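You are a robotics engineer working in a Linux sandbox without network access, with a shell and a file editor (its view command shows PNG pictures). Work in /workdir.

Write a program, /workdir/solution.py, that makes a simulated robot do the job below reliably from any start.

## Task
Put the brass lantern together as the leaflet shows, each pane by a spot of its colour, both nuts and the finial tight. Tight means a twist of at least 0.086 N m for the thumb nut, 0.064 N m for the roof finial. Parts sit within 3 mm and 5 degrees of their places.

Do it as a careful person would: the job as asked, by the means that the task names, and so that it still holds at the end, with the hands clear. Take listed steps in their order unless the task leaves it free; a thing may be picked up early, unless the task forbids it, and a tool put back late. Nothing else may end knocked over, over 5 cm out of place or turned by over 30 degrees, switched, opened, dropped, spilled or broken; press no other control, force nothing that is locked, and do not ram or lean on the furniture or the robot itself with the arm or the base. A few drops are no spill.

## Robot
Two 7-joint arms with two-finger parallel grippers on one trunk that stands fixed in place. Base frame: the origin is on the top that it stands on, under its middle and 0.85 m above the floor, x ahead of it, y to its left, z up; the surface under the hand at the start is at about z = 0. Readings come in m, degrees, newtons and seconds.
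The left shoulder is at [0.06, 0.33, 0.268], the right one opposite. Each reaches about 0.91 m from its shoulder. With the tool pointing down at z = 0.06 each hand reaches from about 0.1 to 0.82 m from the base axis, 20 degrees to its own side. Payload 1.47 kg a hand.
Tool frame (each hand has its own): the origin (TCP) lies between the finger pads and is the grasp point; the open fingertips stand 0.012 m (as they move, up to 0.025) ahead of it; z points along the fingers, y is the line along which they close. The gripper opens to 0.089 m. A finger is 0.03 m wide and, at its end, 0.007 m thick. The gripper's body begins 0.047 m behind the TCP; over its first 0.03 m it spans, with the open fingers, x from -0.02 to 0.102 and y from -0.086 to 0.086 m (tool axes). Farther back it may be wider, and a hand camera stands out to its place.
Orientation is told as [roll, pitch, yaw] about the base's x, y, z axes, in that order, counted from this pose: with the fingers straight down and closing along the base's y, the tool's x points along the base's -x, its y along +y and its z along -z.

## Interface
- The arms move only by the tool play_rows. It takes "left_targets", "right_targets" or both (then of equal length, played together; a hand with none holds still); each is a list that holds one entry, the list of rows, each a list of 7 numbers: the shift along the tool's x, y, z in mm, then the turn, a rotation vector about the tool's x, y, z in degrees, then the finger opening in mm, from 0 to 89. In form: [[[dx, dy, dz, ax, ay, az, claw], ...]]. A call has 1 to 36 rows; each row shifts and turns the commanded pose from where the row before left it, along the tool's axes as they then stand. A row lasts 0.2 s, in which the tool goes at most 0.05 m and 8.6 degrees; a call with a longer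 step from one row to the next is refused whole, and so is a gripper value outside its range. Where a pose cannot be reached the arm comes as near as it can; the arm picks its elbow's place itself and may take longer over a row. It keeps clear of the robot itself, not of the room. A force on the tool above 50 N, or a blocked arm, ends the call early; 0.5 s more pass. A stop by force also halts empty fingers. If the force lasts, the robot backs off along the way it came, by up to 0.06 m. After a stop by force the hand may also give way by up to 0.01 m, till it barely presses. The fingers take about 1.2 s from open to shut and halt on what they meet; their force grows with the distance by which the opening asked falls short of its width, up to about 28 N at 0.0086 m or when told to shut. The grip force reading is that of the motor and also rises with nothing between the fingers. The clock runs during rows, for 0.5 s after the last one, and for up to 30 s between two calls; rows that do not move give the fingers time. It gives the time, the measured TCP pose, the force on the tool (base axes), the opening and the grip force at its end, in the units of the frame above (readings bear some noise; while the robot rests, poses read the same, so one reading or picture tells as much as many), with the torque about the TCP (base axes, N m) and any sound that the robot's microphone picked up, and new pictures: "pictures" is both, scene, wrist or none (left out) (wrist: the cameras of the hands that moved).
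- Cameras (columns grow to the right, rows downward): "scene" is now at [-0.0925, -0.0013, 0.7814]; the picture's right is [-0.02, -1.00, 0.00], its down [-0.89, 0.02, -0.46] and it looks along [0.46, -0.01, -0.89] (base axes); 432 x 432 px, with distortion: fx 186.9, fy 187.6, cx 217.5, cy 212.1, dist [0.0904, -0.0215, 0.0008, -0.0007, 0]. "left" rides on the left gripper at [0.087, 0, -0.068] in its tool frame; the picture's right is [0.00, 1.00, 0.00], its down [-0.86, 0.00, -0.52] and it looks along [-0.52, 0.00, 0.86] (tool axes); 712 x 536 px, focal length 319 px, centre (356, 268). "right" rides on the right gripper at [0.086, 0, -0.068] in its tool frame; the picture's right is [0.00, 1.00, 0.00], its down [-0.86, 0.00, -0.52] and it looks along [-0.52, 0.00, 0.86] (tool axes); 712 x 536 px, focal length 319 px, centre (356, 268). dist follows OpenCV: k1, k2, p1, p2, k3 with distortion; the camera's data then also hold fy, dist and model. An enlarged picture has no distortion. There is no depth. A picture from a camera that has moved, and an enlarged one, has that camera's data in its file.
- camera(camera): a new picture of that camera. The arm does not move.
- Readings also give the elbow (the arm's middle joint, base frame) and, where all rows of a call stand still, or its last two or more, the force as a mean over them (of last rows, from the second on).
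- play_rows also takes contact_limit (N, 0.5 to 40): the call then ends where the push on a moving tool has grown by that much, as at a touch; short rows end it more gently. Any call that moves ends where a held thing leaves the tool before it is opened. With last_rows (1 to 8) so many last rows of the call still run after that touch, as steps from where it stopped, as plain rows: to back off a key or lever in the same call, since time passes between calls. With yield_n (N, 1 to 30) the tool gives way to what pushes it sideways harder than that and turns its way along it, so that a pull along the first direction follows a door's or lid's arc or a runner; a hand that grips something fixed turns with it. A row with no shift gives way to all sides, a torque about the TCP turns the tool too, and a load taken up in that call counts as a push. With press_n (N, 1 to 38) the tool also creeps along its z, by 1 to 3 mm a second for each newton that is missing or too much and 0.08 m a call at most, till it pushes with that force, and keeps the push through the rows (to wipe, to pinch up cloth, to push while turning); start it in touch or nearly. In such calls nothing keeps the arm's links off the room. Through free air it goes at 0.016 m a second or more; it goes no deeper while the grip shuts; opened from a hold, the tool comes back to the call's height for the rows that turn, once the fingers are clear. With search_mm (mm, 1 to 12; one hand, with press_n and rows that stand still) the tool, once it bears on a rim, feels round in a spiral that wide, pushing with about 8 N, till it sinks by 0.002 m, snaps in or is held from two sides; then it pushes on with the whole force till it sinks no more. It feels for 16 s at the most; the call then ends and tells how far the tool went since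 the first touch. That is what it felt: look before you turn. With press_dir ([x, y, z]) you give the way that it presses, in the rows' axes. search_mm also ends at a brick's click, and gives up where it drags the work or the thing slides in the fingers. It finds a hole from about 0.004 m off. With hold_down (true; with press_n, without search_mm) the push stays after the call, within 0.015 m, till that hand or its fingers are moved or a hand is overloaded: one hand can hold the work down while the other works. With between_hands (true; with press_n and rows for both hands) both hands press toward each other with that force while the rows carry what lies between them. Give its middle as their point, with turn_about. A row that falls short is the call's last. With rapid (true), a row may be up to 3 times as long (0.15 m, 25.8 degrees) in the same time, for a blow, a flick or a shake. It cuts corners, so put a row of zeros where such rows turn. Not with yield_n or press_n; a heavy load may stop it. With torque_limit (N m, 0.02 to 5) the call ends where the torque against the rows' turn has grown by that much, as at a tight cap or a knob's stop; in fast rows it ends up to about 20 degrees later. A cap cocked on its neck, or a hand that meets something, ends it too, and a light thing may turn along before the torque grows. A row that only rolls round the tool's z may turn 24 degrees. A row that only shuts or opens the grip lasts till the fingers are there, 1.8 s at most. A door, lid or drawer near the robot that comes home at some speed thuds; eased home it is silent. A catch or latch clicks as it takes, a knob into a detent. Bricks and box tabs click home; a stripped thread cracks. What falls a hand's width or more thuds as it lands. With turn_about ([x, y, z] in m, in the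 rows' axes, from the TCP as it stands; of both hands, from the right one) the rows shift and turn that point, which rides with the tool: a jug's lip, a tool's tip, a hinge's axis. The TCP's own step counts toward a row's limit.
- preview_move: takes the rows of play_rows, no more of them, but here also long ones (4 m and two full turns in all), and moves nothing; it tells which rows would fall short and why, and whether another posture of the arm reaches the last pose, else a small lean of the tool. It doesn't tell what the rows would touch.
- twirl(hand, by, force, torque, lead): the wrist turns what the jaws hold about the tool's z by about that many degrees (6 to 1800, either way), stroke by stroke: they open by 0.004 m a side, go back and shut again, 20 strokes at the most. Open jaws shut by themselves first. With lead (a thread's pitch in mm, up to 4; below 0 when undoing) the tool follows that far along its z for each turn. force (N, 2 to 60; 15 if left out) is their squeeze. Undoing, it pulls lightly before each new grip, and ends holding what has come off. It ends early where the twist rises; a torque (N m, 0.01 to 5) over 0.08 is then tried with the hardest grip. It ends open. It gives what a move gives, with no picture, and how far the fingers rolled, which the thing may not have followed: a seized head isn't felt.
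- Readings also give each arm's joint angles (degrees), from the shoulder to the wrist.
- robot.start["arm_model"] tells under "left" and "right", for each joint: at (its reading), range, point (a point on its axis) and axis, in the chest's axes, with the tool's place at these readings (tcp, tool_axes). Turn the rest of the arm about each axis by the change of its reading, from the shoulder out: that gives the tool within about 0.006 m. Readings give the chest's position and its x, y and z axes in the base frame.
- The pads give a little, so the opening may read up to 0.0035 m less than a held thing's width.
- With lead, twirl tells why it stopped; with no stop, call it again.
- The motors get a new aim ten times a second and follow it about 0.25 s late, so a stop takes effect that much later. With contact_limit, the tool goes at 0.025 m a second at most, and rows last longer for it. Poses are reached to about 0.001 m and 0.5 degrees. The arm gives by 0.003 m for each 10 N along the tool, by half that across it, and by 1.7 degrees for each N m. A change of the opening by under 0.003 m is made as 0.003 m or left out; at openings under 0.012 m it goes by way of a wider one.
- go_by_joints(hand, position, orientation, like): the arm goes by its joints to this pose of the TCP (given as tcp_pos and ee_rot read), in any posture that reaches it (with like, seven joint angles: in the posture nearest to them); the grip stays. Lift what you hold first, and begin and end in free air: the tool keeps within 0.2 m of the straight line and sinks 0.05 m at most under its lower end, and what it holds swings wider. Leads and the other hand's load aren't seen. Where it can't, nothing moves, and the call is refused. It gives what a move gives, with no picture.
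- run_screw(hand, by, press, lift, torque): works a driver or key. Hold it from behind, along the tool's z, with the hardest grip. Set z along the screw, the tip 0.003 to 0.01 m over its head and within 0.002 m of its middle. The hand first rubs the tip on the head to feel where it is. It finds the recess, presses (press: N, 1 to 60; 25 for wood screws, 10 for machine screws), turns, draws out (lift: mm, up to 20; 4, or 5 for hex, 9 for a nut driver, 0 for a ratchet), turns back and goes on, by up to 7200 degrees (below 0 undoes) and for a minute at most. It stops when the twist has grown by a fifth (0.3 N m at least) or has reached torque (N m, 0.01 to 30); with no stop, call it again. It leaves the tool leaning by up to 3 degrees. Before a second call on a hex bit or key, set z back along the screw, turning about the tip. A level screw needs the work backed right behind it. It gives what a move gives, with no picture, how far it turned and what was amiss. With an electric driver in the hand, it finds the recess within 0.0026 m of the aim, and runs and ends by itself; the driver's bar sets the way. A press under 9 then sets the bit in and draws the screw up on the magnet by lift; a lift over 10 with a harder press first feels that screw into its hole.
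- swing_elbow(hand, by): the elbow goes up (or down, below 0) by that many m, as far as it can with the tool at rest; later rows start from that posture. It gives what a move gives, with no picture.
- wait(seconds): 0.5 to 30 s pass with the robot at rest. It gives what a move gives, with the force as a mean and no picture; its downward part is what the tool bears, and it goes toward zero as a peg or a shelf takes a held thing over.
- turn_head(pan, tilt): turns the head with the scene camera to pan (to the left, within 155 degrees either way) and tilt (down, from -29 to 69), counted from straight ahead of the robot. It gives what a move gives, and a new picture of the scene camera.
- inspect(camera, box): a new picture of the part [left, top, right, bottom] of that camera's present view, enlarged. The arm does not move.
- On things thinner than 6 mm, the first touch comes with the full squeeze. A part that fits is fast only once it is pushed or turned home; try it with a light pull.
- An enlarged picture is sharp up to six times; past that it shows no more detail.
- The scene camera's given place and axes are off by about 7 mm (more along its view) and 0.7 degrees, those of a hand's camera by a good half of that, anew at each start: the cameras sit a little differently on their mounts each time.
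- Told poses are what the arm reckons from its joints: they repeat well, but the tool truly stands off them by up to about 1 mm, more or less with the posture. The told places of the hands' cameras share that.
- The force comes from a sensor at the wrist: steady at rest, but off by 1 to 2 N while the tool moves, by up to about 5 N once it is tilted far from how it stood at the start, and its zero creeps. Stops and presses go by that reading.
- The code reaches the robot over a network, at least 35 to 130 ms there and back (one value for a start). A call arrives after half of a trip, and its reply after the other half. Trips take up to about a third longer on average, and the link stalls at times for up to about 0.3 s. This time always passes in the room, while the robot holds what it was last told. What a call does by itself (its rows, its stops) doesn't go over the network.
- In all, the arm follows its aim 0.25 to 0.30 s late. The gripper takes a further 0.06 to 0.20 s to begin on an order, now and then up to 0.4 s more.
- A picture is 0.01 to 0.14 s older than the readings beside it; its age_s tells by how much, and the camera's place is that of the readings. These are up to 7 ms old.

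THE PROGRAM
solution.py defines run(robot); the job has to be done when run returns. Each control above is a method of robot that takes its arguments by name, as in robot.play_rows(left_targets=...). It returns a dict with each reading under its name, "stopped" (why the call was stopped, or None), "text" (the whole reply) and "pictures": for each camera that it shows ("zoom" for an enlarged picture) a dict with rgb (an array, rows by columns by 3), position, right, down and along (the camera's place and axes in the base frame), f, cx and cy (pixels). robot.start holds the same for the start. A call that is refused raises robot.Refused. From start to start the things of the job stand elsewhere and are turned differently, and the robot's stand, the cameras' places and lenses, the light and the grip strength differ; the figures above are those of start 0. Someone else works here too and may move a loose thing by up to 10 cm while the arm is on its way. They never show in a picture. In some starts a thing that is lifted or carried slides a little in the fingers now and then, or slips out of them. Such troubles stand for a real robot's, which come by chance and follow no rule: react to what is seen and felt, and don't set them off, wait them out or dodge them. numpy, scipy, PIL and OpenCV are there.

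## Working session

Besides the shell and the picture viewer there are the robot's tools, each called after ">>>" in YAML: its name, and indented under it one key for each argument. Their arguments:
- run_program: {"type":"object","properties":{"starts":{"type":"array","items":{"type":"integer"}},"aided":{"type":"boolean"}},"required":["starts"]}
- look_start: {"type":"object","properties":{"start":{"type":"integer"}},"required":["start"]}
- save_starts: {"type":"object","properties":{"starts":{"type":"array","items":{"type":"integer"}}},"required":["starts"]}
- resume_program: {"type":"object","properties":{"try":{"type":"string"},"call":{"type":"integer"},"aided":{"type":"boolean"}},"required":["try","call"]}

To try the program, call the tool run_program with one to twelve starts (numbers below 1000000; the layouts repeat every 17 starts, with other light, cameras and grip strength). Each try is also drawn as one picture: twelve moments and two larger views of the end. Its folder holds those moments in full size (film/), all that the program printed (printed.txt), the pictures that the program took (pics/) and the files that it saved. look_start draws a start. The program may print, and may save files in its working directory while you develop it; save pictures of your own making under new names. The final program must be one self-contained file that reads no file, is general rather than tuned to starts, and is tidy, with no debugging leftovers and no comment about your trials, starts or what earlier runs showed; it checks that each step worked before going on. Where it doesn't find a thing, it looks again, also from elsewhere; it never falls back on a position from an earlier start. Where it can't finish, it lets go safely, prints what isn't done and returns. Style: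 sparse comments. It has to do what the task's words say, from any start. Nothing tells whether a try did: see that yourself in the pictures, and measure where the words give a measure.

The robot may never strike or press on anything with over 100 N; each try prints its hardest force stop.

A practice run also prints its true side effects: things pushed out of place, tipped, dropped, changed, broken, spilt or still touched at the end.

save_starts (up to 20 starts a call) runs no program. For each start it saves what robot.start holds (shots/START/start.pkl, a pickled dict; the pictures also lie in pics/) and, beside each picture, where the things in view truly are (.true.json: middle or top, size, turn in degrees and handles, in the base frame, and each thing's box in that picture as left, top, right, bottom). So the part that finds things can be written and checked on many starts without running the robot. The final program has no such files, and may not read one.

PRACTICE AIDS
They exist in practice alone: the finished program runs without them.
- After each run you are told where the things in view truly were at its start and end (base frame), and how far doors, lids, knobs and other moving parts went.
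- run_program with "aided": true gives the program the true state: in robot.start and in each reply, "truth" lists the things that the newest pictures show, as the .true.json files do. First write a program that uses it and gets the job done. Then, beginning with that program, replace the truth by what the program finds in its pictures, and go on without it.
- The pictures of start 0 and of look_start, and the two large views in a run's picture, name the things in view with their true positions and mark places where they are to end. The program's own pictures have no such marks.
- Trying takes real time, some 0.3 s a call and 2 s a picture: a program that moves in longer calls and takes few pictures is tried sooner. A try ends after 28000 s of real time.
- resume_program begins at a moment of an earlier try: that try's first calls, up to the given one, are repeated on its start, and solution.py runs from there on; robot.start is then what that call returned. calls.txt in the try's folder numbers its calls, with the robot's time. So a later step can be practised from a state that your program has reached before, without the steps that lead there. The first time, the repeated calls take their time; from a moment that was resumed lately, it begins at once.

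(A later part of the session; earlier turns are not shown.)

View /workdir/runs/002_start1/pics/000_scene.png

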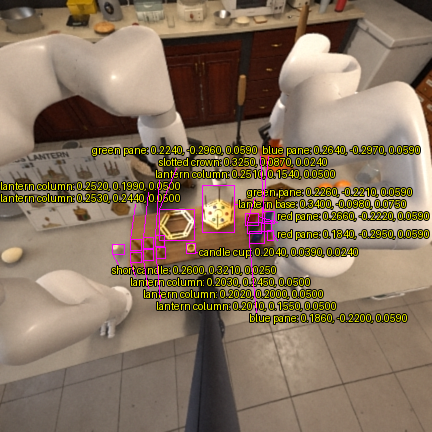

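```bash
cd /workdir && python3 -c "
import json,pickle
for s in range(17):
    seen={}
    for c in ['scene','right','left']:
        for t in json.load(open(f'shots/{s}/pics/000_{c}.true.json'))['things']:
            seen[(t['name'],tuple(t['centre']))]=t
    d=pickle.load(open(f'shots/{s}/start.pkl','rb'))
    print('---',s,d['left_tcp_pos'],d['right_tcp_pos'],d['head pan, tilt'],d['chest position'])
    for k,t in seen.items():
        print('  ',t['name'],t['centre'],t['size'],t['yaw'],t['tilt'],t['foot_top_z'],{k:v for k,v in t.items() if k not in ('name','centre','size','yaw','tilt','foot_top_z','box')} or '')
"
python3 -c "
from PIL import Image
import pickle,numpy as np
ims=[pickle.load(open(f'shots/{s}/start.pkl','rb'))['pictures']['scene']['rgb'] for s in range(17)]
ims.append(ims[0]*0)
for k in range(2):
    Image.fromarray(np.vstack([np.hstack(ims[k*9+i*3:k*9+i*3+3]) for i in range(3)])).save(f'pics/scenes{k}.png')
"
```

```text
--- 0 [0.4329, 0.1653, 0.2554] [0.3773, -0.1052, 0.3082] [-1.0, 62.5] [-0.0, -0.0001, 0.2682]
   lantern base [0.292, 0.015, 0.075] [0.162, 0.14, 0.126] -90.0 0 [0.012, 0.138] 
   candle cup [0.212, 0.14, 0.024] [0.034, 0.034, 0.024] -90.0 0 [0.012, 0.036] 
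   short candle [0.362, 0.338, 0.037] [0.022, 0.022, 0.05] 38.0 0 [0.012, 0.062] 
   lantern column [0.207, 0.345, 0.05] [0.015, 0.015, 0.075] -90.0 0 [0.012, 0.087] 
   lantern column [0.207, 0.3, 0.05] [0.015, 0.015, 0.075] -90.0 0 [0.012, 0.087] 
   lantern column [0.207, 0.255, 0.05] [0.015, 0.015, 0.075] -90.0 0 [0.012, 0.087] 
   lantern column [0.257, 0.345, 0.05] [0.015, 0.015, 0.075] -90.0 0 [0.012, 0.087] 
   lantern column [0.257, 0.3, 0.05] [0.015, 0.015, 0.075] -90.0 0 [0.012, 0.087] 
   lantern column [0.257, 0.255, 0.05] [0.015, 0.015, 0.075] -90.0 0 [0.012, 0.087] 
   slotted crown [0.332, 0.19, 0.024] [0.151, 0.135, 0.008] -90.0 0 [0.02, 0.028] 
   red pane [0.198, -0.195, 0.059] [0.044, 0.004, 0.093] -90.0 2 [0.012, 0.105] 
   green pane [0.238, -0.12, 0.059] [0.044, 0.004, 0.093] -90.0 2 [0.012, 0.105] 
   blue pane [0.278, -0.195, 0.059] [0.044, 0.004, 0.093] -90.0 2 [0.012, 0.105] 
   red pane [0.278, -0.12, 0.059] [0.044, 0.004, 0.093] -90.0 2 [0.012, 0.105] 
   green pane [0.238, -0.195, 0.059] [0.044, 0.004, 0.093] -90.0 2 [0.012, 0.105] 
   blue pane [0.198, -0.12, 0.059] [0.044, 0.004, 0.093] -90.0 2 [0.012, 0.105] 
--- 1 [0.3188, 0.0359, 0.3655] [0.4207, -0.3287, 0.2963] [-10.9, 59.2] [0.0, -0.0001, 0.268]
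   lantern base [0.34, -0.098, 0.075] [0.162, 0.14, 0.126] -15.0 0 [0.012, 0.138] 
   candle cup [0.204, 0.039, 0.024] [0.034, 0.034, 0.024] -91.0 0 [0.012, 0.036] 
   short candle [0.26, 0.321, 0.025] [0.022, 0.022, 0.05] 74.0 0 [0.0, 0.05] 
   lantern column [0.203, 0.245, 0.05] [0.015, 0.015, 0.075] -91.0 0 [0.012, 0.087] 
   lantern column [0.202, 0.2, 0.05] [0.015, 0.015, 0.075] -91.0 0 [0.012, 0.087] 
   lantern column [0.201, 0.155, 0.05] [0.015, 0.015, 0.075] -91.0 0 [0.012, 0.087] 
   lantern column [0.253, 0.244, 0.05] [0.015, 0.015, 0.075] -91.0 0 [0.012, 0.087] 
   lantern column [0.252, 0.199, 0.05] [0.015, 0.015, 0.075] -91.0 0 [0.012, 0.087] 
   lantern column [0.251, 0.154, 0.05] [0.015, 0.015, 0.075] -91.0 0 [0.012, 0.087] 
   slotted crown [0.325, 0.087, 0.024] [0.151, 0.135, 0.008] -91.0 0 [0.02, 0.028] 
   red pane [0.184, -0.295, 0.059] [0.044, 0.004, 0.093] -91.0 2 [0.012, 0.105] 
   green pane [0.226, -0.221, 0.059] [0.044, 0.004, 0.093] -91.0 2 [0.012, 0.105] 
   blue pane [0.264, -0.297, 0.059] [0.044, 0.004, 0.093] -91.0 2 [0.012, 0.105] 
   red pane [0.266, -0.222, 0.059] [0.044, 0.004, 0.093] -91.0 2 [0.012, 0.105] 
   green pane [0.224, -0.296, 0.059] [0.044, 0.004, 0.093] -91.0 2 [0.012, 0.105] 
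   blue pane [0.186, -0.22, 0.059] [0.044, 0.004, 0.093] -91.0 2 [0.012, 0.105] 
--- 2 [0.4109, 0.2129, 0.2643] [0.3793, -0.0987, 0.3521] [4.5, 68.8] [0.0001, -0.0001, 0.268]
   lantern base [0.292, 0.015, 0.075] [0.162, 0.14, 0.126] -90.0 0 [0.012, 0.138] 
   candle cup [0.212, 0.14, 0.024] [0.034, 0.034, 0.024] -90.0 0 [0.012, 0.036] 
   short candle [0.325, 0.379, 0.037] [0.022, 0.022, 0.05] -147.0 0 [0.012, 0.062] 
   lantern column [0.207, 0.345, 0.05] [0.015, 0.015, 0.075] -90.0 0 [0.012, 0.087] 
   lantern column [0.207, 0.3, 0.05] [0.015, 0.015, 0.075] -90.0 0 [0.012, 0.087] 
   lantern column [0.207, 0.255, 0.05] [0.015, 0.015, 0.075] -90.0 0 [0.012, 0.087] 
   lantern column [0.257, 0.345, 0.05] [0.015, 0.015, 0.075] -90.0 0 [0.012, 0.087] 
   lantern column [0.257, 0.3, 0.05] [0.015, 0.015, 0.075] -90.0 0 [0.012, 0.087] 
   lantern column [0.257, 0.255, 0.05] [0.015, 0.015, 0.075] -90.0 0 [0.012, 0.087] 
   slotted crown [0.332, 0.19, 0.024] [0.151, 0.135, 0.008] -90.0 0 [0.02, 0.028] 
   red pane [0.198, -0.195, 0.059] [0.044, 0.004, 0.093] -90.0 2 [0.012, 0.105] 
   green pane [0.238, -0.12, 0.059] [0.044, 0.004, 0.093] -90.0 2 [0.012, 0.105] 
   blue pane [0.278, -0.195, 0.059] [0.044, 0.004, 0.093] -90.0 2 [0.012, 0.105] 
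   red pane [0.278, -0.12, 0.059] [0.044, 0.004, 0.093] -90.0 2 [0.012, 0.105] 
   green pane [0.238, -0.195, 0.059] [0.044, 0.004, 0.093] -90.0 2 [0.012, 0.105] 
   blue pane [0.198, -0.12, 0.059] [0.044, 0.004, 0.093] -90.0 2 [0.012, 0.105] 
--- 3 [0.3386, 0.1957, 0.3405] [0.4563, -0.0769, 0.2734] [9.0, 61.9] [0.0001, 0.0001, 0.2681]
   lantern base [0.292, 0.065, 0.075] [0.162, 0.14, 0.126] -90.0 0 [0.012, 0.138] 
   candle cup [0.16, 0.195, 0.019] [0.034, 0.034, 0.024] -152.0 34 [-0.004, 0.041] 
   short candle [0.217, 0.468, 0.011] [0.022, 0.022, 0.05] 180.0 90 [-0.005, 0.026] 
   lantern column [0.207, 0.395, 0.05] [0.015, 0.015, 0.075] -90.0 0 [0.012, 0.087] 
   lantern column [0.207, 0.35, 0.05] [0.015, 0.015, 0.075] -90.0 0 [0.012, 0.087] 
   lantern column [0.207, 0.305, 0.05] [0.015, 0.015, 0.075] -90.0 0 [0.012, 0.087] 
   lantern column [0.257, 0.395, 0.05] [0.015, 0.015, 0.075] -90.0 0 [0.012, 0.087] 
   lantern column [0.257, 0.35, 0.05] [0.015, 0.015, 0.075] -90.0 0 [0.012, 0.087] 
   lantern column [0.257, 0.305, 0.05] [0.015, 0.015, 0.075] -90.0 0 [0.012, 0.087] 
   slotted crown [0.332, 0.24, 0.024] [0.151, 0.135, 0.008] -90.0 0 [0.02, 0.028] 
   red pane [0.198, -0.145, 0.059] [0.044, 0.004, 0.093] -90.0 2 [0.012, 0.105] 
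   green pane [0.238, -0.07, 0.059] [0.044, 0.004, 0.093] -90.0 2 [0.012, 0.105] 
   blue pane [0.278, -0.145, 0.059] [0.044, 0.004, 0.093] -90.0 2 [0.012, 0.105] 
   red pane [0.278, -0.07, 0.059] [0.044, 0.004, 0.093] -90.0 2 [0.012, 0.105] 
   green pane [0.238, -0.145, 0.059] [0.044, 0.004, 0.093] -90.0 2 [0.012, 0.105] 
   blue pane [0.198, -0.07, 0.059] [0.044, 0.004, 0.093] -90.0 2 [0.012, 0.105] 
--- 4 [0.4076, 0.2189, 0.2884] [0.3643, -0.1435, 0.3567] [-3.8, 59.3] [0.0001, -0.0, 0.2681]
   lantern base [0.292, 0.015, 0.075] [0.162, 0.14, 0.126] -90.0 0 [0.012, 0.138] 
   candle cup [0.159, 0.267, 0.018] [0.034, 0.034, 0.024] -148.0 30 [-0.004, 0.04] 
   short candle [0.216, 0.211, 0.037] [0.022, 0.022, 0.05] 39.0 0 [0.012, 0.062] 
   lantern column [0.207, 0.345, 0.05] [0.015, 0.015, 0.075] -90.0 0 [0.012, 0.087] 
   lantern column [0.207, 0.3, 0.05] [0.015, 0.015, 0.075] -90.0 0 [0.012, 0.087] 
   lantern column [0.207, 0.255, 0.05] [0.015, 0.015, 0.075] -90.0 0 [0.012, 0.087] 
   lantern column [0.257, 0.345, 0.05] [0.015, 0.015, 0.075] -90.0 0 [0.012, 0.087] 
   lantern column [0.257, 0.3, 0.05] [0.015, 0.015, 0.075] -90.0 0 [0.012, 0.087] 
   lantern column [0.257, 0.255, 0.05] [0.015, 0.015, 0.075] -90.0 0 [0.012, 0.087] 
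   slotted crown [0.332, 0.19, 0.024] [0.151, 0.135, 0.008] -90.0 0 [0.02, 0.028] 
   red pane [0.198, -0.195, 0.059] [0.044, 0.004, 0.093] -90.0 2 [0.012, 0.105] 
   green pane [0.238, -0.12, 0.059] [0.044, 0.004, 0.093] -90.0 2 [0.012, 0.105] 
   blue pane [0.278, -0.195, 0.059] [0.044, 0.004, 0.093] -90.0 2 [0.012, 0.105] 
   red pane [0.278, -0.12, 0.059] [0.044, 0.004, 0.093] -90.0 2 [0.012, 0.105] 
   green pane [0.238, -0.195, 0.059] [0.044, 0.004, 0.093] -90.0 2 [0.012, 0.105] 
   blue pane [0.198, -0.12, 0.059] [0.044, 0.004, 0.093] -90.0 2 [0.012, 0.105] 
--- 5 [0.4363, 0.1539, 0.2896] [0.4254, -0.1826, 0.261] [-2.7, 56.4] [-0.0001, 0.0001, 0.268]
   lantern base [0.292, 0.015, 0.075] [0.162, 0.14, 0.126] -90.0 0 [0.012, 0.138] 
   candle cup [0.212, 0.14, 0.024] [0.034, 0.034, 0.024] -90.0 0 [0.012, 0.036] 
   short candle [0.291, 0.314, 0.037] [0.022, 0.022, 0.05] -169.0 0 [0.012, 0.062] 
   lantern column [0.207, 0.345, 0.05] [0.015, 0.015, 0.075] -90.0 0 [0.012, 0.087] 
   lantern column [0.207, 0.3, 0.05] [0.015, 0.015, 0.075] -90.0 0 [0.012, 0.087] 
   lantern column [0.207, 0.255, 0.05] [0.015, 0.015, 0.075] -90.0 0 [0.012, 0.087] 
   lantern column [0.257, 0.345, 0.05] [0.015, 0.015, 0.075] -90.0 0 [0.012, 0.087] 
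   lantern column [0.257, 0.3, 0.05] [0.015, 0.015, 0.075] -90.0 0 [0.012, 0.087] 
   lantern column [0.257, 0.255, 0.05] [0.015, 0.015, 0.075] -90.0 0 [0.012, 0.087] 
   slotted crown [0.332, 0.19, 0.024] [0.151, 0.135, 0.008] -90.0 0 [0.02, 0.028] 
   red pane [0.198, -0.195, 0.059] [0.044, 0.004, 0.093] -90.0 2 [0.012, 0.105] 
   green pane [0.238, -0.12, 0.059] [0.044, 0.004, 0.093] -90.0 2 [0.012, 0.105] 
   blue pane [0.278, -0.195, 0.059] [0.044, 0.004, 0.093] -90.0 2 [0.012, 0.105] 
   red pane [0.278, -0.12, 0.059] [0.044, 0.004, 0.093] -90.0 2 [0.012, 0.105] 
   green pane [0.238, -0.195, 0.059] [0.044, 0.004, 0.093] -90.0 2 [0.012, 0.105] 
   blue pane [0.198, -0.12, 0.059] [0.044, 0.004, 0.093] -90.0 2 [0.012, 0.105] 
--- 6 [0.361, 0.1532, 0.3345] [0.42, -0.1944, 0.2875] [0.0, 57.2] [-0.0001, 0.0, 0.2679]
   lantern base [0.292, 0.015, 0.075] [0.162, 0.14, 0.126] -90.0 0 [0.012, 0.138] 
   candle cup [0.404, -0.05, 0.024] [0.034, 0.034, 0.024] -50.0 0 [0.012, 0.036] 
   short candle [0.203, 0.422, 0.011] [0.022, 0.022, 0.05] 0.0 90 [-0.004, 0.026] 
   lantern column [0.207, 0.345, 0.05] [0.015, 0.015, 0.075] -90.0 0 [0.012, 0.087] 
   lantern column [0.207, 0.3, 0.05] [0.015, 0.015, 0.075] -90.0 0 [0.012, 0.087] 
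   lantern column [0.207, 0.255, 0.05] [0.015, 0.015, 0.075] -90.0 0 [0.012, 0.087] 
   lantern column [0.257, 0.345, 0.05] [0.015, 0.015, 0.075] -90.0 0 [0.012, 0.087] 
   lantern column [0.257, 0.3, 0.05] [0.015, 0.015, 0.075] -90.0 0 [0.012, 0.087] 
   lantern column [0.257, 0.255, 0.05] [0.015, 0.015, 0.075] -90.0 0 [0.012, 0.087] 
   slotted crown [0.332, 0.19, 0.024] [0.151, 0.135, 0.008] -90.0 0 [0.02, 0.028] 
   red pane [0.198, -0.195, 0.059] [0.044, 0.004, 0.093] -90.0 2 [0.012, 0.105] 
   green pane [0.238, -0.12, 0.059] [0.044, 0.004, 0.093] -90.0 2 [0.012, 0.105] 
   blue pane [0.278, -0.195, 0.059] [0.044, 0.004, 0.093] -90.0 2 [0.012, 0.105] 
   red pane [0.278, -0.12, 0.059] [0.044, 0.004, 0.093] -90.0 2 [0.012, 0.105] 
   green pane [0.238, -0.195, 0.059] [0.044, 0.004, 0.093] -90.0 2 [0.012, 0.105] 
   blue pane [0.198, -0.12, 0.059] [0.044, 0.004, 0.093] -90.0 2 [0.012, 0.105] 
--- 7 [0.4162, 0.2031, 0.2758] [0.3608, -0.1509, 0.3593] [-1.9, 59.7] [0.0001, -0.0002, 0.268]
   lantern base [0.406, 0.01, 0.075] [0.162, 0.14, 0.126] -90.0 0 [0.012, 0.138] 
   candle cup [0.271, -0.025, 0.024] [0.034, 0.034, 0.024] -130.0 0 [0.012, 0.036] 
   short candle [0.31, 0.311, 0.037] [0.022, 0.022, 0.05] 43.0 0 [0.012, 0.062] 
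   lantern column [0.202, 0.35, 0.05] [0.015, 0.015, 0.075] -90.0 0 [0.012, 0.087] 
   lantern column [0.203, 0.305, 0.05] [0.015, 0.015, 0.075] -90.0 0 [0.012, 0.087] 
   lantern column [0.203, 0.26, 0.05] [0.015, 0.015, 0.075] -90.0 0 [0.012, 0.087] 
   lantern column [0.252, 0.35, 0.05] [0.015, 0.015, 0.075] -90.0 0 [0.012, 0.087] 
   lantern column [0.253, 0.305, 0.05] [0.015, 0.015, 0.075] -90.0 0 [0.012, 0.087] 
   lantern column [0.253, 0.26, 0.05] [0.015, 0.015, 0.075] -90.0 0 [0.012, 0.087] 
   slotted crown [0.328, 0.195, 0.024] [0.151, 0.135, 0.008] -90.0 0 [0.02, 0.028] 
   red pane [0.195, -0.19, 0.059] [0.044, 0.004, 0.093] -90.0 2 [0.012, 0.105] 
   green pane [0.235, -0.115, 0.059] [0.044, 0.004, 0.093] -90.0 2 [0.012, 0.105] 
   blue pane [0.275, -0.19, 0.059] [0.044, 0.004, 0.093] -90.0 2 [0.012, 0.105] 
   red pane [0.275, -0.115, 0.059] [0.044, 0.004, 0.093] -90.0 2 [0.012, 0.105] 
   green pane [0.235, -0.19, 0.059] [0.044, 0.004, 0.093] -90.0 2 [0.012, 0.105] 
   blue pane [0.195, -0.115, 0.059] [0.044, 0.004, 0.093] -90.0 2 [0.012, 0.105] 
--- 8 [0.4004, 0.2317, 0.3283] [0.3717, -0.1237, 0.306] [-0.3, 60.8] [-0.0001, -0.0, 0.268]
   lantern base [0.374, 0.007, 0.075] [0.162, 0.14, 0.126] 170.0 0 [0.012, 0.138] 
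   candle cup [0.212, 0.14, 0.024] [0.034, 0.034, 0.024] -90.0 0 [0.012, 0.036] 
   short candle [0.336, 0.371, 0.037] [0.022, 0.022, 0.05] -80.0 0 [0.012, 0.062] 
   lantern column [0.207, 0.345, 0.05] [0.015, 0.015, 0.075] -90.0 0 [0.012, 0.087] 
   lantern column [0.207, 0.3, 0.05] [0.015, 0.015, 0.075] -90.0 0 [0.012, 0.087] 
   lantern column [0.207, 0.255, 0.05] [0.015, 0.015, 0.075] -90.0 0 [0.012, 0.087] 
   lantern column [0.257, 0.345, 0.05] [0.015, 0.015, 0.075] -90.0 0 [0.012, 0.087] 
   lantern column [0.257, 0.3, 0.05] [0.015, 0.015, 0.075] -90.0 0 [0.012, 0.087] 
   lantern column [0.257, 0.255, 0.05] [0.015, 0.015, 0.075] -90.0 0 [0.012, 0.087] 
   slotted crown [0.332, 0.19, 0.024] [0.151, 0.135, 0.008] -90.0 0 [0.02, 0.028] 
   red pane [0.198, -0.195, 0.059] [0.044, 0.004, 0.093] -90.0 2 [0.012, 0.105] 
   green pane [0.238, -0.12, 0.059] [0.044, 0.004, 0.093] -90.0 2 [0.012, 0.105] 
   blue pane [0.278, -0.195, 0.059] [0.044, 0.004, 0.093] -90.0 2 [0.012, 0.105] 
   red pane [0.278, -0.12, 0.059] [0.044, 0.004, 0.093] -90.0 2 [0.012, 0.105] 
   green pane [0.238, -0.195, 0.059] [0.044, 0.004, 0.093] -90.0 2 [0.012, 0.105] 
   blue pane [0.198, -0.12, 0.059] [0.044, 0.004, 0.093] -90.0 2 [0.012, 0.105] 
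--- 9 [0.4225, 0.1902, 0.2689] [0.4479, -0.1171, 0.2594] [-7.6, 62.3] [0.0001, 0.0001, 0.2679]
   lantern base [0.224, 0.023, 0.075] [0.162, 0.14, 0.126] -176.0 0 [0.012, 0.138] 
   candle cup [0.443, -0.136, 0.016] [0.034, 0.034, 0.024] 96.0 94 [-0.006, 0.039] 
   short candle [0.212, 0.2, 0.037] [0.022, 0.022, 0.05] -90.0 0 [0.012, 0.062] 
   lantern column [0.207, 0.345, 0.05] [0.015, 0.015, 0.075] -90.0 0 [0.012, 0.087] 
   lantern column [0.207, 0.3, 0.05] [0.015, 0.015, 0.075] -90.0 0 [0.012, 0.087] 
   lantern column [0.207, 0.255, 0.05] [0.015, 0.015, 0.075] -90.0 0 [0.012, 0.087] 
   lantern column [0.257, 0.345, 0.05] [0.015, 0.015, 0.075] -90.0 0 [0.012, 0.087] 
   lantern column [0.257, 0.3, 0.05] [0.015, 0.015, 0.075] -90.0 0 [0.012, 0.087] 
   lantern column [0.257, 0.255, 0.05] [0.015, 0.015, 0.075] -90.0 0 [0.012, 0.087] 
   slotted crown [0.332, 0.19, 0.024] [0.151, 0.135, 0.008] -90.0 0 [0.02, 0.028] 
   red pane [0.198, -0.195, 0.059] [0.044, 0.004, 0.093] -90.0 2 [0.012, 0.105] 
   green pane [0.238, -0.12, 0.059] [0.044, 0.004, 0.093] -90.0 2 [0.012, 0.105] 
   blue pane [0.278, -0.195, 0.059] [0.044, 0.004, 0.093] -90.0 2 [0.012, 0.105] 
   red pane [0.278, -0.12, 0.059] [0.044, 0.004, 0.093] -90.0 2 [0.012, 0.105] 
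   green pane [0.238, -0.195, 0.059] [0.044, 0.004, 0.093] -90.0 2 [0.012, 0.105] 
   blue pane [0.198, -0.12, 0.059] [0.044, 0.004, 0.093] -90.0 2 [0.012, 0.105] 
--- 10 [0.3478, 0.1801, 0.335] [0.368, -0.1343, 0.345] [-1.9, 62.7] [-0.0001, -0.0001, 0.2682]
   lantern base [0.233, 0.006, 0.075] [0.162, 0.14, 0.126] -14.0 0 [0.012, 0.138] 
   candle cup [0.212, 0.14, 0.024] [0.034, 0.034, 0.024] -90.0 0 [0.012, 0.036] 
   short candle [0.212, 0.2, 0.037] [0.022, 0.022, 0.05] -90.0 0 [0.012, 0.062] 
   lantern column [0.207, 0.345, 0.05] [0.015, 0.015, 0.075] -90.0 0 [0.012, 0.087] 
   lantern column [0.207, 0.3, 0.05] [0.015, 0.015, 0.075] -90.0 0 [0.012, 0.087] 
   lantern column [0.207, 0.255, 0.05] [0.015, 0.015, 0.075] -90.0 0 [0.012, 0.087] 
   lantern column [0.257, 0.345, 0.05] [0.015, 0.015, 0.075] -90.0 0 [0.012, 0.087] 
   lantern column [0.257, 0.3, 0.05] [0.015, 0.015, 0.075] -90.0 0 [0.012, 0.087] 
   lantern column [0.257, 0.255, 0.05] [0.015, 0.015, 0.075] -90.0 0 [0.012, 0.087] 
   slotted crown [0.332, 0.19, 0.024] [0.151, 0.135, 0.008] -90.0 0 [0.02, 0.028] 
   red pane [0.198, -0.195, 0.059] [0.044, 0.004, 0.093] -90.0 2 [0.012, 0.105] 
   green pane [0.238, -0.12, 0.059] [0.044, 0.004, 0.093] -90.0 2 [0.012, 0.105] 
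   blue pane [0.278, -0.195, 0.059] [0.044, 0.004, 0.093] -90.0 2 [0.012, 0.105] 
   red pane [0.278, -0.12, 0.059] [0.044, 0.004, 0.093] -90.0 2 [0.012, 0.105] 
   green pane [0.238, -0.195, 0.059] [0.044, 0.004, 0.093] -90.0 2 [0.012, 0.105] 
   blue pane [0.198, -0.12, 0.059] [0.044, 0.004, 0.093] -90.0 2 [0.012, 0.105] 
--- 11 [0.4086, 0.2184, 0.2695] [0.4316, -0.168, 0.2669] [-1.9, 60.7] [-0.0, -0.0001, 0.2678]
   lantern base [0.428, -0.003, 0.073] [0.162, 0.14, 0.126] -111.0 8 [-0.002, 0.148] 
   candle cup [0.263, 0.058, 0.024] [0.034, 0.034, 0.024] -9.0 0 [0.012, 0.036] 
   short candle [0.32, 0.363, 0.037] [0.022, 0.022, 0.05] -19.0 0 [0.012, 0.062] 
   lantern column [0.207, 0.345, 0.05] [0.015, 0.015, 0.075] -90.0 0 [0.012, 0.087] 
   lantern column [0.207, 0.3, 0.05] [0.015, 0.015, 0.075] -90.0 0 [0.012, 0.087] 
   lantern column [0.207, 0.255, 0.05] [0.015, 0.015, 0.075] -90.0 0 [0.012, 0.087] 
   lantern column [0.257, 0.345, 0.05] [0.015, 0.015, 0.075] -90.0 0 [0.012, 0.087] 
   lantern column [0.257, 0.3, 0.05] [0.015, 0.015, 0.075] -90.0 0 [0.012, 0.087] 
   lantern column [0.257, 0.255, 0.05] [0.015, 0.015, 0.075] -90.0 0 [0.012, 0.087] 
   slotted crown [0.332, 0.19, 0.024] [0.151, 0.135, 0.008] -90.0 0 [0.02, 0.028] 
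   red pane [0.198, -0.195, 0.059] [0.044, 0.004, 0.093] -90.0 2 [0.012, 0.105] 
   green pane [0.238, -0.12, 0.059] [0.044, 0.004, 0.093] -90.0 2 [0.012, 0.105] 
   blue pane [0.278, -0.195, 0.059] [0.044, 0.004, 0.093] -90.0 2 [0.012, 0.105] 
   red pane [0.278, -0.12, 0.059] [0.044, 0.004, 0.093] -90.0 2 [0.012, 0.105] 
   green pane [0.238, -0.195, 0.059] [0.044, 0.004, 0.093] -90.0 2 [0.012, 0.105] 
   blue pane [0.198, -0.12, 0.059] [0.044, 0.004, 0.093] -90.0 2 [0.012, 0.105] 
--- 12 [0.3883, 0.0485, 0.2963] [0.4437, -0.3967, 0.2708] [-10.9, 59.4] [-0.0001, -0.0001, 0.268]
   lantern base [0.404, -0.09, 0.075] [0.162, 0.14, 0.126] -172.0 0 [0.012, 0.138] 
   candle cup [0.23, -0.131, 0.024] [0.034, 0.034, 0.024] -44.0 0 [0.012, 0.036] 
   short candle [0.316, 0.213, 0.037] [0.022, 0.022, 0.05] 175.0 0 [0.012, 0.062] 
   lantern column [0.207, 0.245, 0.05] [0.015, 0.015, 0.075] -90.0 0 [0.012, 0.087] 
   lantern column [0.207, 0.2, 0.05] [0.015, 0.015, 0.075] -90.0 0 [0.012, 0.087] 
   lantern column [0.207, 0.155, 0.05] [0.015, 0.015, 0.075] -90.0 0 [0.012, 0.087] 
   lantern column [0.257, 0.245, 0.05] [0.015, 0.015, 0.075] -90.0 0 [0.012, 0.087] 
   lantern column [0.257, 0.2, 0.05] [0.015, 0.015, 0.075] -90.0 0 [0.012, 0.087] 
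   lantern column [0.257, 0.155, 0.05] [0.015, 0.015, 0.075] -90.0 0 [0.012, 0.087] 
   slotted crown [0.332, 0.09, 0.024] [0.151, 0.135, 0.008] -90.0 0 [0.02, 0.028] 
   red pane [0.198, -0.295, 0.059] [0.044, 0.004, 0.093] -90.0 2 [0.012, 0.105] 
   green pane [0.238, -0.22, 0.059] [0.044, 0.004, 0.093] -90.0 2 [0.012, 0.105] 
   blue pane [0.278, -0.295, 0.059] [0.044, 0.004, 0.093] -90.0 2 [0.012, 0.105] 
   red pane [0.278, -0.22, 0.059] [0.044, 0.004, 0.093] -90.0 2 [0.012, 0.105] 
   green pane [0.238, -0.295, 0.059] [0.044, 0.004, 0.093] -90.0 2 [0.012, 0.105] 
   blue pane [0.198, -0.22, 0.059] [0.044, 0.004, 0.093] -90.0 2 [0.012, 0.105] 
--- 13 [0.4618, 0.0262, 0.2863] [0.3291, -0.3257, 0.3549] [-10.8, 60.9] [0.0002, -0.0, 0.268]
   lantern base [0.229, -0.11, 0.075] [0.162, 0.14, 0.126] -2.0 0 [0.012, 0.138] 
   candle cup [0.407, -0.124, 0.024] [0.034, 0.034, 0.024] -78.0 0 [0.012, 0.036] 
   short candle [0.306, 0.321, 0.011] [0.022, 0.022, 0.05] -180.0 90 [-0.005, 0.026] 
   lantern column [0.207, 0.245, 0.05] [0.015, 0.015, 0.075] -90.0 0 [0.012, 0.087] 
   lantern column [0.207, 0.2, 0.05] [0.015, 0.015, 0.075] -90.0 0 [0.012, 0.087] 
   lantern column [0.207, 0.155, 0.05] [0.015, 0.015, 0.075] -90.0 0 [0.012, 0.087] 
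   lantern column [0.257, 0.245, 0.05] [0.015, 0.015, 0.075] -90.0 0 [0.012, 0.087] 
   lantern column [0.257, 0.2, 0.05] [0.015, 0.015, 0.075] -90.0 0 [0.012, 0.087] 
   lantern column [0.257, 0.155, 0.05] [0.015, 0.015, 0.075] -90.0 0 [0.012, 0.087] 
   slotted crown [0.332, 0.09, 0.024] [0.151, 0.135, 0.008] -90.0 0 [0.02, 0.028] 
   red pane [0.198, -0.295, 0.059] [0.044, 0.004, 0.093] -90.0 2 [0.012, 0.105] 
   green pane [0.238, -0.22, 0.059] [0.044, 0.004, 0.093] -90.0 2 [0.012, 0.105] 
   blue pane [0.278, -0.295, 0.059] [0.044, 0.004, 0.093] -90.0 2 [0.012, 0.105] 
   red pane [0.278, -0.22, 0.059] [0.044, 0.004, 0.093] -90.0 2 [0.012, 0.105] 
   green pane [0.238, -0.295, 0.059] [0.044, 0.004, 0.093] -90.0 2 [0.012, 0.105] 
   blue pane [0.198, -0.22, 0.059] [0.044, 0.004, 0.093] -90.0 2 [0.012, 0.105] 
--- 14 [0.4581, 0.066, 0.2601] [0.3762, -0.2699, 0.3014] [-15.6, 60.3] [-0.0, 0.0001, 0.268]
   lantern base [0.292, -0.085, 0.075] [0.162, 0.14, 0.126] -90.0 0 [0.012, 0.138] 
   candle cup [0.19, 0.037, 0.024] [0.034, 0.034, 0.024] 123.0 0 [0.012, 0.036] 
   short candle [0.361, 0.211, 0.037] [0.022, 0.022, 0.05] 22.0 0 [0.012, 0.062] 
   lantern column [0.207, 0.245, 0.05] [0.015, 0.015, 0.075] -90.0 0 [0.012, 0.087] 
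   lantern column [0.207, 0.2, 0.05] [0.015, 0.015, 0.075] -90.0 0 [0.012, 0.087] 
   lantern column [0.207, 0.155, 0.05] [0.015, 0.015, 0.075] -90.0 0 [0.012, 0.087] 
   lantern column [0.257, 0.245, 0.05] [0.015, 0.015, 0.075] -90.0 0 [0.012, 0.087] 
   lantern column [0.257, 0.2, 0.05] [0.015, 0.015, 0.075] -90.0 0 [0.012, 0.087] 
   lantern column [0.257, 0.155, 0.05] [0.015, 0.015, 0.075] -90.0 0 [0.012, 0.087] 
   slotted crown [0.332, 0.09, 0.024] [0.151, 0.135, 0.008] -90.0 0 [0.02, 0.028] 
   red pane [0.198, -0.295, 0.059] [0.044, 0.004, 0.093] -90.0 2 [0.012, 0.105] 
   green pane [0.238, -0.22, 0.059] [0.044, 0.004, 0.093] -90.0 2 [0.012, 0.105] 
   blue pane [0.278, -0.295, 0.059] [0.044, 0.004, 0.093] -90.0 2 [0.012, 0.105] 
   red pane [0.278, -0.22, 0.059] [0.044, 0.004, 0.093] -90.0 2 [0.012, 0.105] 
   green pane [0.238, -0.295, 0.059] [0.044, 0.004, 0.093] -90.0 2 [0.012, 0.105] 
   blue pane [0.198, -0.22, 0.059] [0.044, 0.004, 0.093] -90.0 2 [0.012, 0.105] 
--- 15 [0.4335, 0.3114, 0.2896] [0.379, -0.0982, 0.335] [0.8, 68.8] [-0.0001, -0.0, 0.2682]
   lantern base [0.292, 0.065, 0.075] [0.162, 0.14, 0.126] -90.0 0 [0.012, 0.138] 
   candle cup [0.32, -0.049, 0.024] [0.034, 0.034, 0.024] 98.0 0 [0.012, 0.036] 
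   short candle [0.255, 0.451, 0.025] [0.022, 0.022, 0.05] 74.0 0 [0.0, 0.05] 
   lantern column [0.207, 0.395, 0.05] [0.015, 0.015, 0.075] -90.0 0 [0.012, 0.087] 
   lantern column [0.207, 0.35, 0.05] [0.015, 0.015, 0.075] -90.0 0 [0.012, 0.087] 
   lantern column [0.207, 0.305, 0.05] [0.015, 0.015, 0.075] -90.0 0 [0.012, 0.087] 
   lantern column [0.257, 0.395, 0.05] [0.015, 0.015, 0.075] -90.0 0 [0.012, 0.087] 
   lantern column [0.257, 0.35, 0.05] [0.015, 0.015, 0.075] -90.0 0 [0.012, 0.087] 
   lantern column [0.257, 0.305, 0.05] [0.015, 0.015, 0.075] -90.0 0 [0.012, 0.087] 
   slotted crown [0.332, 0.24, 0.024] [0.151, 0.135, 0.008] -90.0 0 [0.02, 0.028] 
   red pane [0.198, -0.145, 0.059] [0.044, 0.004, 0.093] -90.0 2 [0.012, 0.105] 
   green pane [0.238, -0.07, 0.059] [0.044, 0.004, 0.093] -90.0 2 [0.012, 0.105] 
   blue pane [0.278, -0.145, 0.059] [0.044, 0.004, 0.093] -90.0 2 [0.012, 0.105] 
   red pane [0.278, -0.07, 0.059] [0.044, 0.004, 0.093] -90.0 2 [0.012, 0.105] 
   green pane [0.238, -0.145, 0.059] [0.044, 0.004, 0.093] -90.0 2 [0.012, 0.105] 
   blue pane [0.198, -0.07, 0.059] [0.044, 0.004, 0.093] -90.0 2 [0.012, 0.105] 
--- 16 [0.4521, 0.0985, 0.2734] [0.4812, -0.4248, 0.2571] [-7.0, 57.3] [0.0, -0.0, 0.268]
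   lantern base [0.382, -0.069, 0.075] [0.162, 0.14, 0.126] -174.0 0 [0.012, 0.138] 
   candle cup [0.182, 0.105, 0.024] [0.034, 0.034, 0.024] -114.0 0 [0.012, 0.036] 
   short candle [0.292, 0.299, 0.037] [0.022, 0.022, 0.05] 97.0 0 [0.012, 0.062] 
   lantern column [0.204, 0.264, 0.05] [0.015, 0.015, 0.075] -90.0 0 [0.012, 0.087] 
   lantern column [0.205, 0.219, 0.05] [0.015, 0.015, 0.075] -90.0 0 [0.012, 0.087] 
   lantern column [0.205, 0.174, 0.05] [0.015, 0.015, 0.075] -90.0 0 [0.012, 0.087] 
   lantern column [0.254, 0.264, 0.05] [0.015, 0.015, 0.075] -90.0 0 [0.012, 0.087] 
   lantern column [0.255, 0.219, 0.05] [0.015, 0.015, 0.075] -90.0 0 [0.012, 0.087] 
   lantern column [0.255, 0.174, 0.05] [0.015, 0.015, 0.075] -90.0 0 [0.012, 0.087] 
   slotted crown [0.33, 0.109, 0.024] [0.151, 0.135, 0.008] -90.0 0 [0.02, 0.028] 
   red pane [0.197, -0.276, 0.059] [0.044, 0.004, 0.093] -90.0 2 [0.012, 0.105] 
   green pane [0.237, -0.201, 0.059] [0.044, 0.004, 0.093] -90.0 2 [0.012, 0.105] 
   blue pane [0.277, -0.276, 0.059] [0.044, 0.004, 0.093] -90.0 2 [0.012, 0.105] 
   red pane [0.277, -0.201, 0.059] [0.044, 0.004, 0.093] -90.0 2 [0.012, 0.105] 
   green pane [0.237, -0.276, 0.059] [0.044, 0.004, 0.093] -90.0 2 [0.012, 0.105] 
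   blue pane [0.197, -0.201, 0.059] [0.044, 0.004, 0.093] -90.0 2 [0.012, 0.105] 
```

View /workdir/pics/scenes0.png

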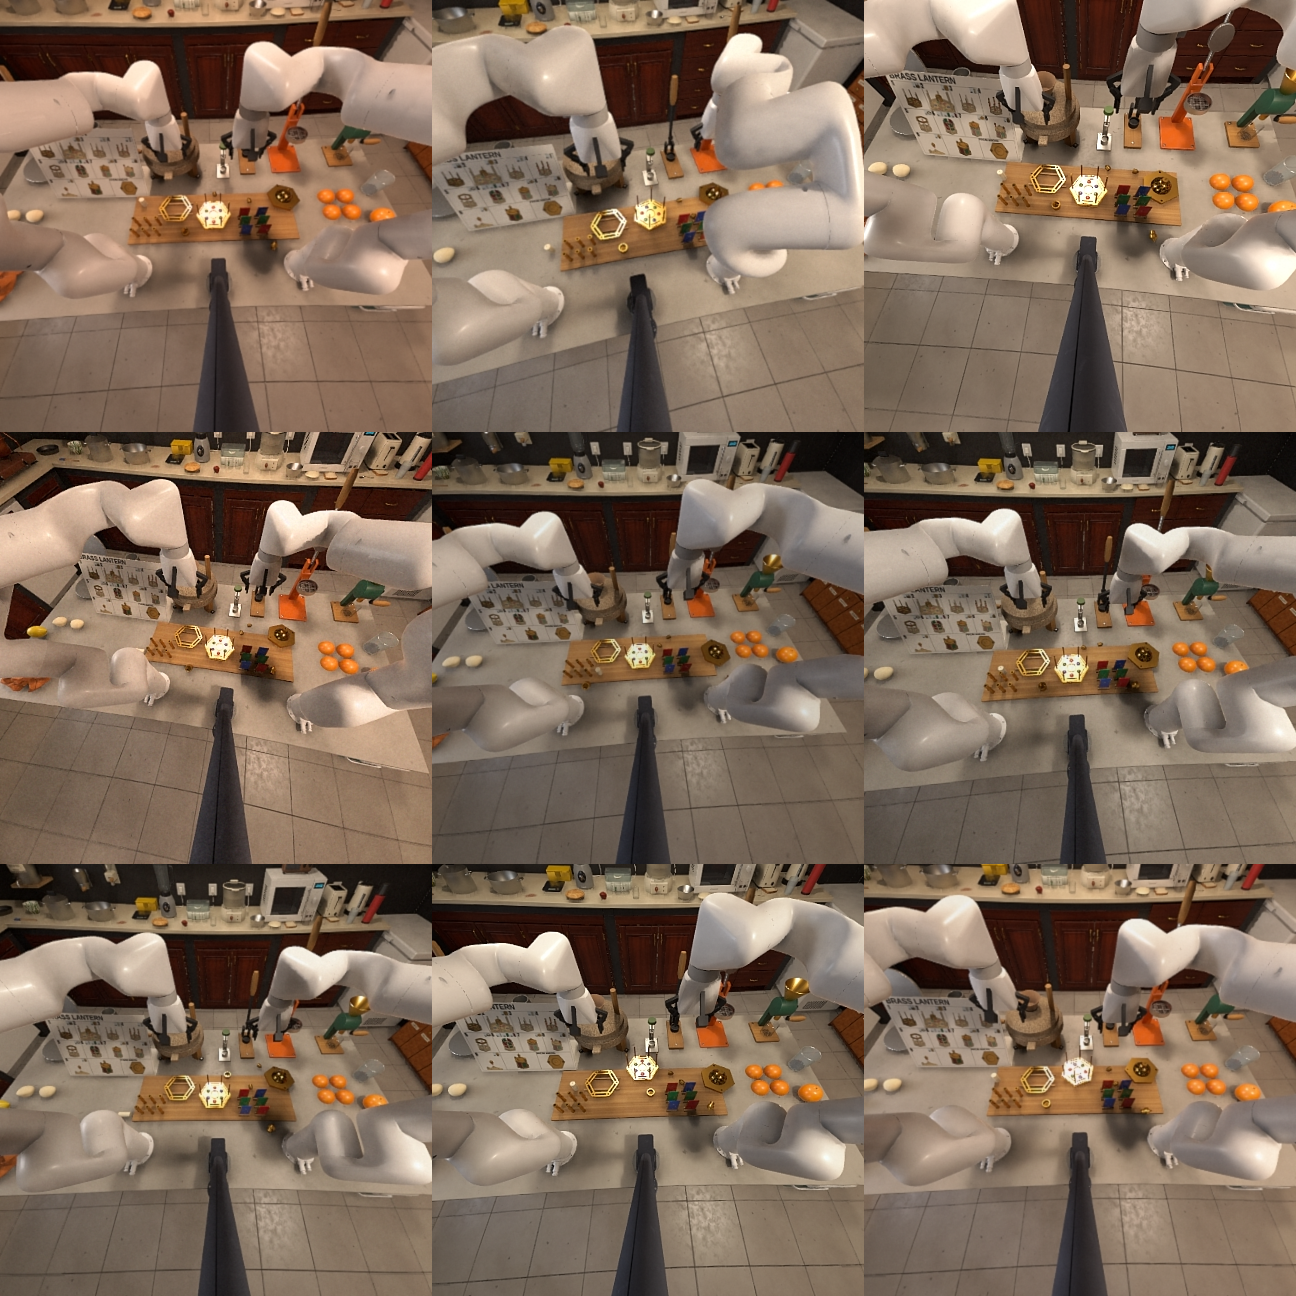

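View /workdir/pics/scenes1.png

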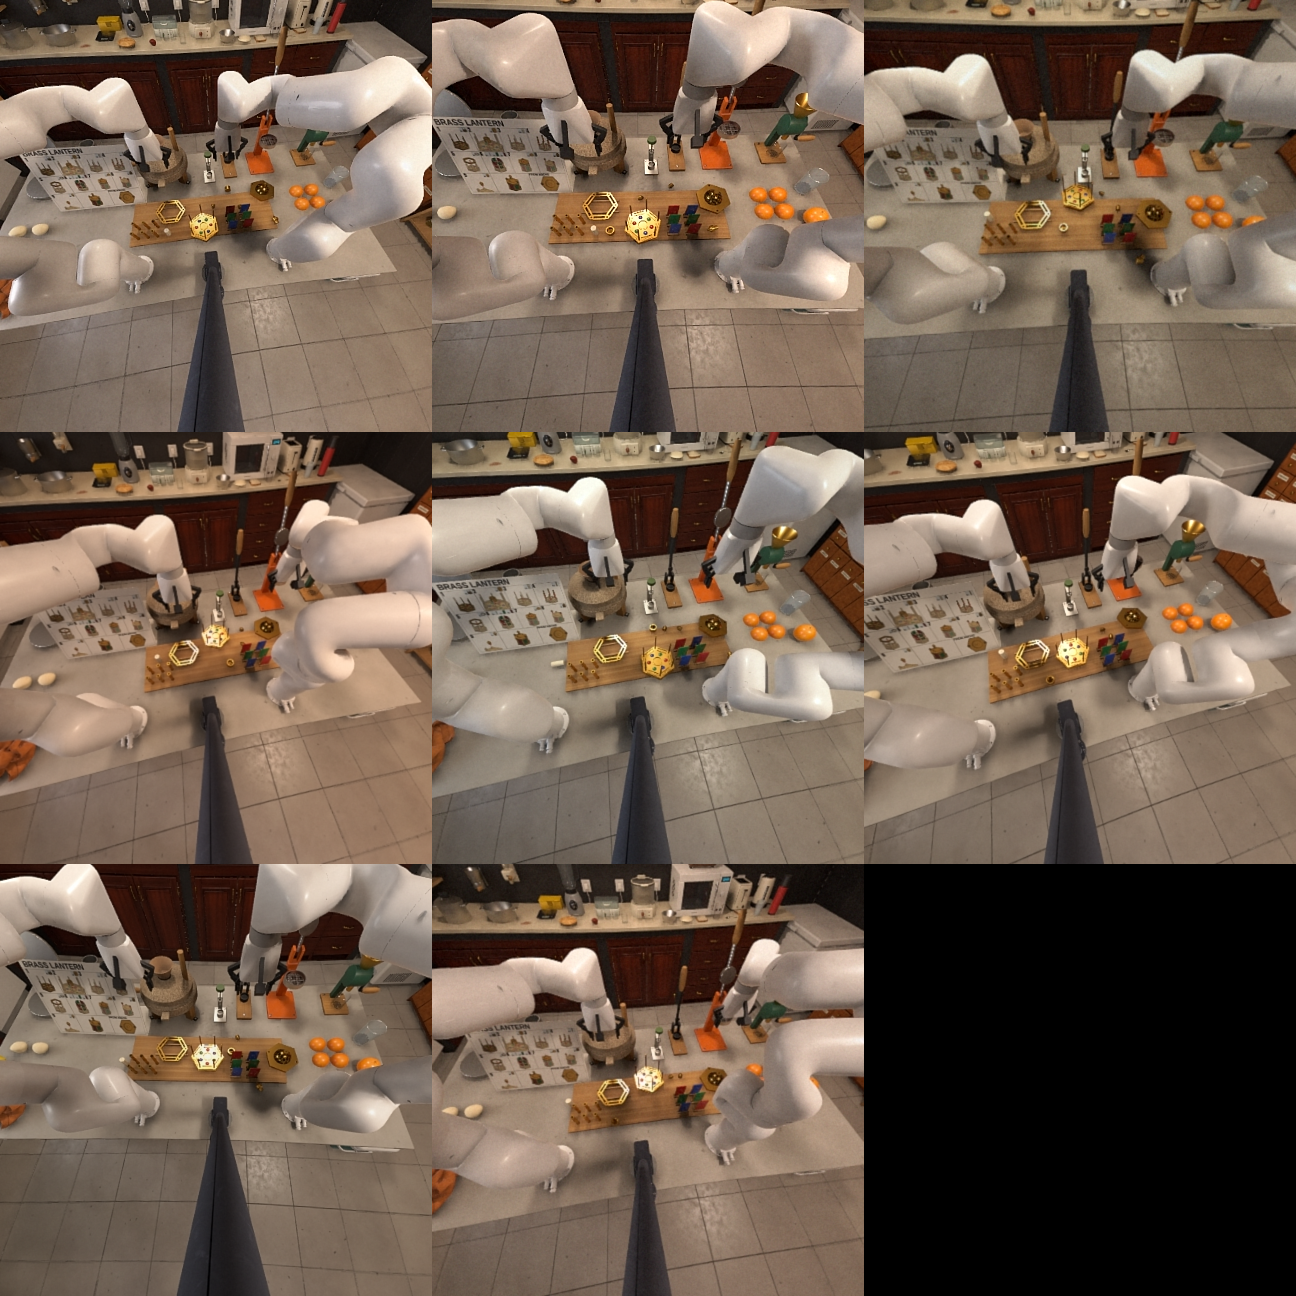

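```bash
mkdir -p /workdir/dev && cd /workdir && cat > solution.py <<'EOF'
import os, sys
def run(robot):
    print(os.getcwd(), sys.version, os.listdir('.'))
    print(os.path.exists('/workdir/dev'))
    print([m for m in dir(robot) if not m.startswith('_')])
    for t in robot.start.get('truth', []): print(t)
    r = robot.inspect(camera='scene', box=[25,115,95,185])
    print(r['text'], r.keys())
    r = robot.inspect(camera='scene', box=[85,115,155,185])
    r = robot.inspect(camera='scene', box=[35,140,105,210])
    r = robot.inspect(camera='scene', box=[85,140,155,210])
    r = robot.inspect(camera='scene', box=[230,175,310,255])
    print({k:(v if k!='rgb' else v.shape) for k,v in r['pictures']['zoom'].items()})
    r = robot.go_by_joints(hand='left', position=[0.40,0.52,0.25], orientation=[0,-15,20])
    print(r['text'])
    r = robot.camera(camera='left')
    r = robot.inspect(camera='left', box=[200,50,500,300])
    print({k:(v if k!='rgb' else v.shape) for k,v in r['pictures']['zoom'].items()})
EOF
```

```text
(no output)
```

>>> run_program:
  starts: [0]
  aided: true

```text
start 0: the program ran to its end; ended at 2 s after 8 calls; force stops 0; side effects: none; picture: runs/003_start0/film.png
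truly, at the start (base frame, m): lantern base middle [0.292, 0.015, 0.075], turned -90.0 degrees; candle cup middle [0.212, 0.14, 0.024], turned -90.0 degrees; short candle middle [0.362, 0.338, 0.037], turned 38.0 degrees; lantern column middle [0.207, 0.345, 0.05], turned -90.0 degrees; lantern column middle [0.207, 0.3, 0.05], turned -90.0 degrees; lantern column middle [0.207, 0.255, 0.05], turned -90.0 degrees; lantern column middle [0.257, 0.345, 0.05], turned -90.0 degrees; lantern column middle [0.257, 0.3, 0.05], turned -90.0 degrees; lantern column middle [0.257, 0.255, 0.05], turned -90.0 degrees; slotted crown middle [0.332, 0.19, 0.024], turned -90.0 degrees; red pane middle [0.198, -0.195, 0.059], turned -90.0 degrees; green pane middle [0.238, -0.12, 0.059], turned -90.0 degrees; blue pane middle [0.278, -0.195, 0.059], turned -90.0 degrees; red pane middle [0.278, -0.12, 0.059], turned -90.0 degrees; green pane middle [0.238, -0.195, 0.059], turned -90.0 degrees; blue pane middle [0.198, -0.12, 0.059], turned -90.0 degrees
truly, at the end (base frame, m): lantern base middle [0.292, 0.015, 0.075], turned -90.0 degrees; candle cup middle [0.212, 0.14, 0.024], turned -90.0 degrees; short candle middle [0.362, 0.338, 0.037], turned 38.0 degrees; lantern column middle [0.207, 0.345, 0.05], turned -90.0 degrees; lantern column middle [0.207, 0.3, 0.05], turned -90.0 degrees; lantern column middle [0.207, 0.255, 0.05], turned -90.0 degrees; lantern column middle [0.257, 0.345, 0.05], turned -90.0 degrees; lantern column middle [0.257, 0.3, 0.05], turned -90.0 degrees; lantern column middle [0.257, 0.255, 0.05], turned -90.0 degrees; slotted crown middle [0.332, 0.19, 0.024], turned -90.0 degrees; red pane middle [0.198, -0.195, 0.059], turned -90.0 degrees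; green pane middle [0.238, -0.12, 0.059], turned -90.0 degrees; blue pane middle [0.278, -0.195, 0.059], turned -90.0 degrees; red pane middle [0.278, -0.12, 0.059], turned -90.0 degrees; green pane middle [0.238, -0.195, 0.059], turned -90.0 degrees; blue pane middle [0.198, -0.12, 0.059], turned -90.0 degrees
umn', 'centre': [0.257, 0.255, 0.05], 'size': [0.015, 0.015, 0.075], 'yaw': -90.0, 'tilt': 0, 'foot_top_z': [0.012, 0.087]}
{'name': 'slotted crown', 'centre': [0.332, 0.19, 0.024], 'size': [0.151, 0.135, 0.008], 'yaw': -90.0, 'tilt': 0, 'foot_top_z': [0.02, 0.028]}
{'name': 'red pane', 'centre': [0.198, -0.195, 0.059], 'size': [0.044, 0.004, 0.093], 'yaw': -90.0, 'tilt': 2, 'foot_top_z': [0.012, 0.105]}
{'name': 'green pane', 'centre': [0.238, -0.12, 0.059], 'size': [0.044, 0.004, 0.093], 'yaw': -90.0, 'tilt': 2, 'foot_top_z': [0.012, 0.105]}
{'name': 'blue pane', 'centre': [0.278, -0.195, 0.059], 'size': [0.044, 0.004, 0.093], 'yaw': -90.0, 'tilt': 2, 'foot_top_z': [0.012, 0.105]}
{'name': 'red pane', 'centre': [0.278, -0.12, 0.059], 'size': [0.044, 0.004, 0.093], 'yaw': -90.0, 'tilt': 2, 'foot_top_z': [0.012, 0.105]}
{'name': 'green pane', 'centre': [0.238, -0.195, 0.059], 'size': [0.044, 0.004, 0.093], 'yaw': -90.0, 'tilt': 2, 'foot_top_z': [0.012, 0.105]}
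{'name': 'blue pane', 'centre': [0.198, -0.12, 0.059], 'size': [0.044, 0.004, 0.093], 'yaw': -90.0, 'tilt': 2, 'foot_top_z': [0.012, 0.105]}
6.45 times; it has an f, cx and cy of its own dict_keys(['stopped', 'text', '6.45 times; it has an f, cx and cy of its own', 'truth', 'pictures'])
{'position': array([-0.0925, -0.0013,  0.7814]), 'right': array([-0.0182, -0.9998,  0.    ]), 'down': array([-0.8867,  0.0162, -0.462 ]), 'along': array([ 0.4619, -0.0084, -0.8869]), 'f': 1017.3, 'cx': -65.0, 'cy': 200.6, 'age_s': 0.11, 'rgb': (432, 432, 3)}
t: 1.8
left_tcp_pos: [0.4002, 0.5201, 0.2502]
left_ee_rot: [-0.2, -14.9, 20.0]
left_ft_force: [-0.2, -0.2, 0.0]
left_moment: [0.02, -0.04, 0.01]
left_width: 0.0888
left_gripper_force: 0.1
left_joint angles: [34.5, -49.5, -52.8, 140.5, -44.4, 64.3, -154.8]
left_elbow: [-0.0831, 0.4791, 0.483]
right_tcp_pos: [0.3772, -0.1048, 0.3082]
right_ee_rot: [0.0, 0.0, 0.0]
right_ft_force: [-0.1, -0.1, -0.1]
right_moment: [0.01, -0.01, -0.01]
right_width: 0.0888
right_gripper_force: 0.1
right_joint angles: [51.4, -18.1, -13.8, 121.6, -4.4, 76.1, -140.7]
right_elbow: [0.0431, -0.371, 0.5619]
chest position: [-0.0, -0.0001, 0.2682]
chest axes: [[1.0, 0.0002, 0.0], [-0.0002, 1.0, 0.0], [0.0, 0.0, 1.0]]
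head pan, tilt: [-1.0, 62.5]
{'position': array([0.305 , 0.4871, 0.2931]), 'right': array([-0.3397,  0.9405, -0.0017]), 'down': array([0.6535, 0.2373, 0.7187]), 'along': array([ 0.6763,  0.243 , -0.6953]), 'f': 683.1, 'cx': 368.9, 'cy': 467.4, 'age_s': 0.107, 'rgb': (536, 712, 3)}
```

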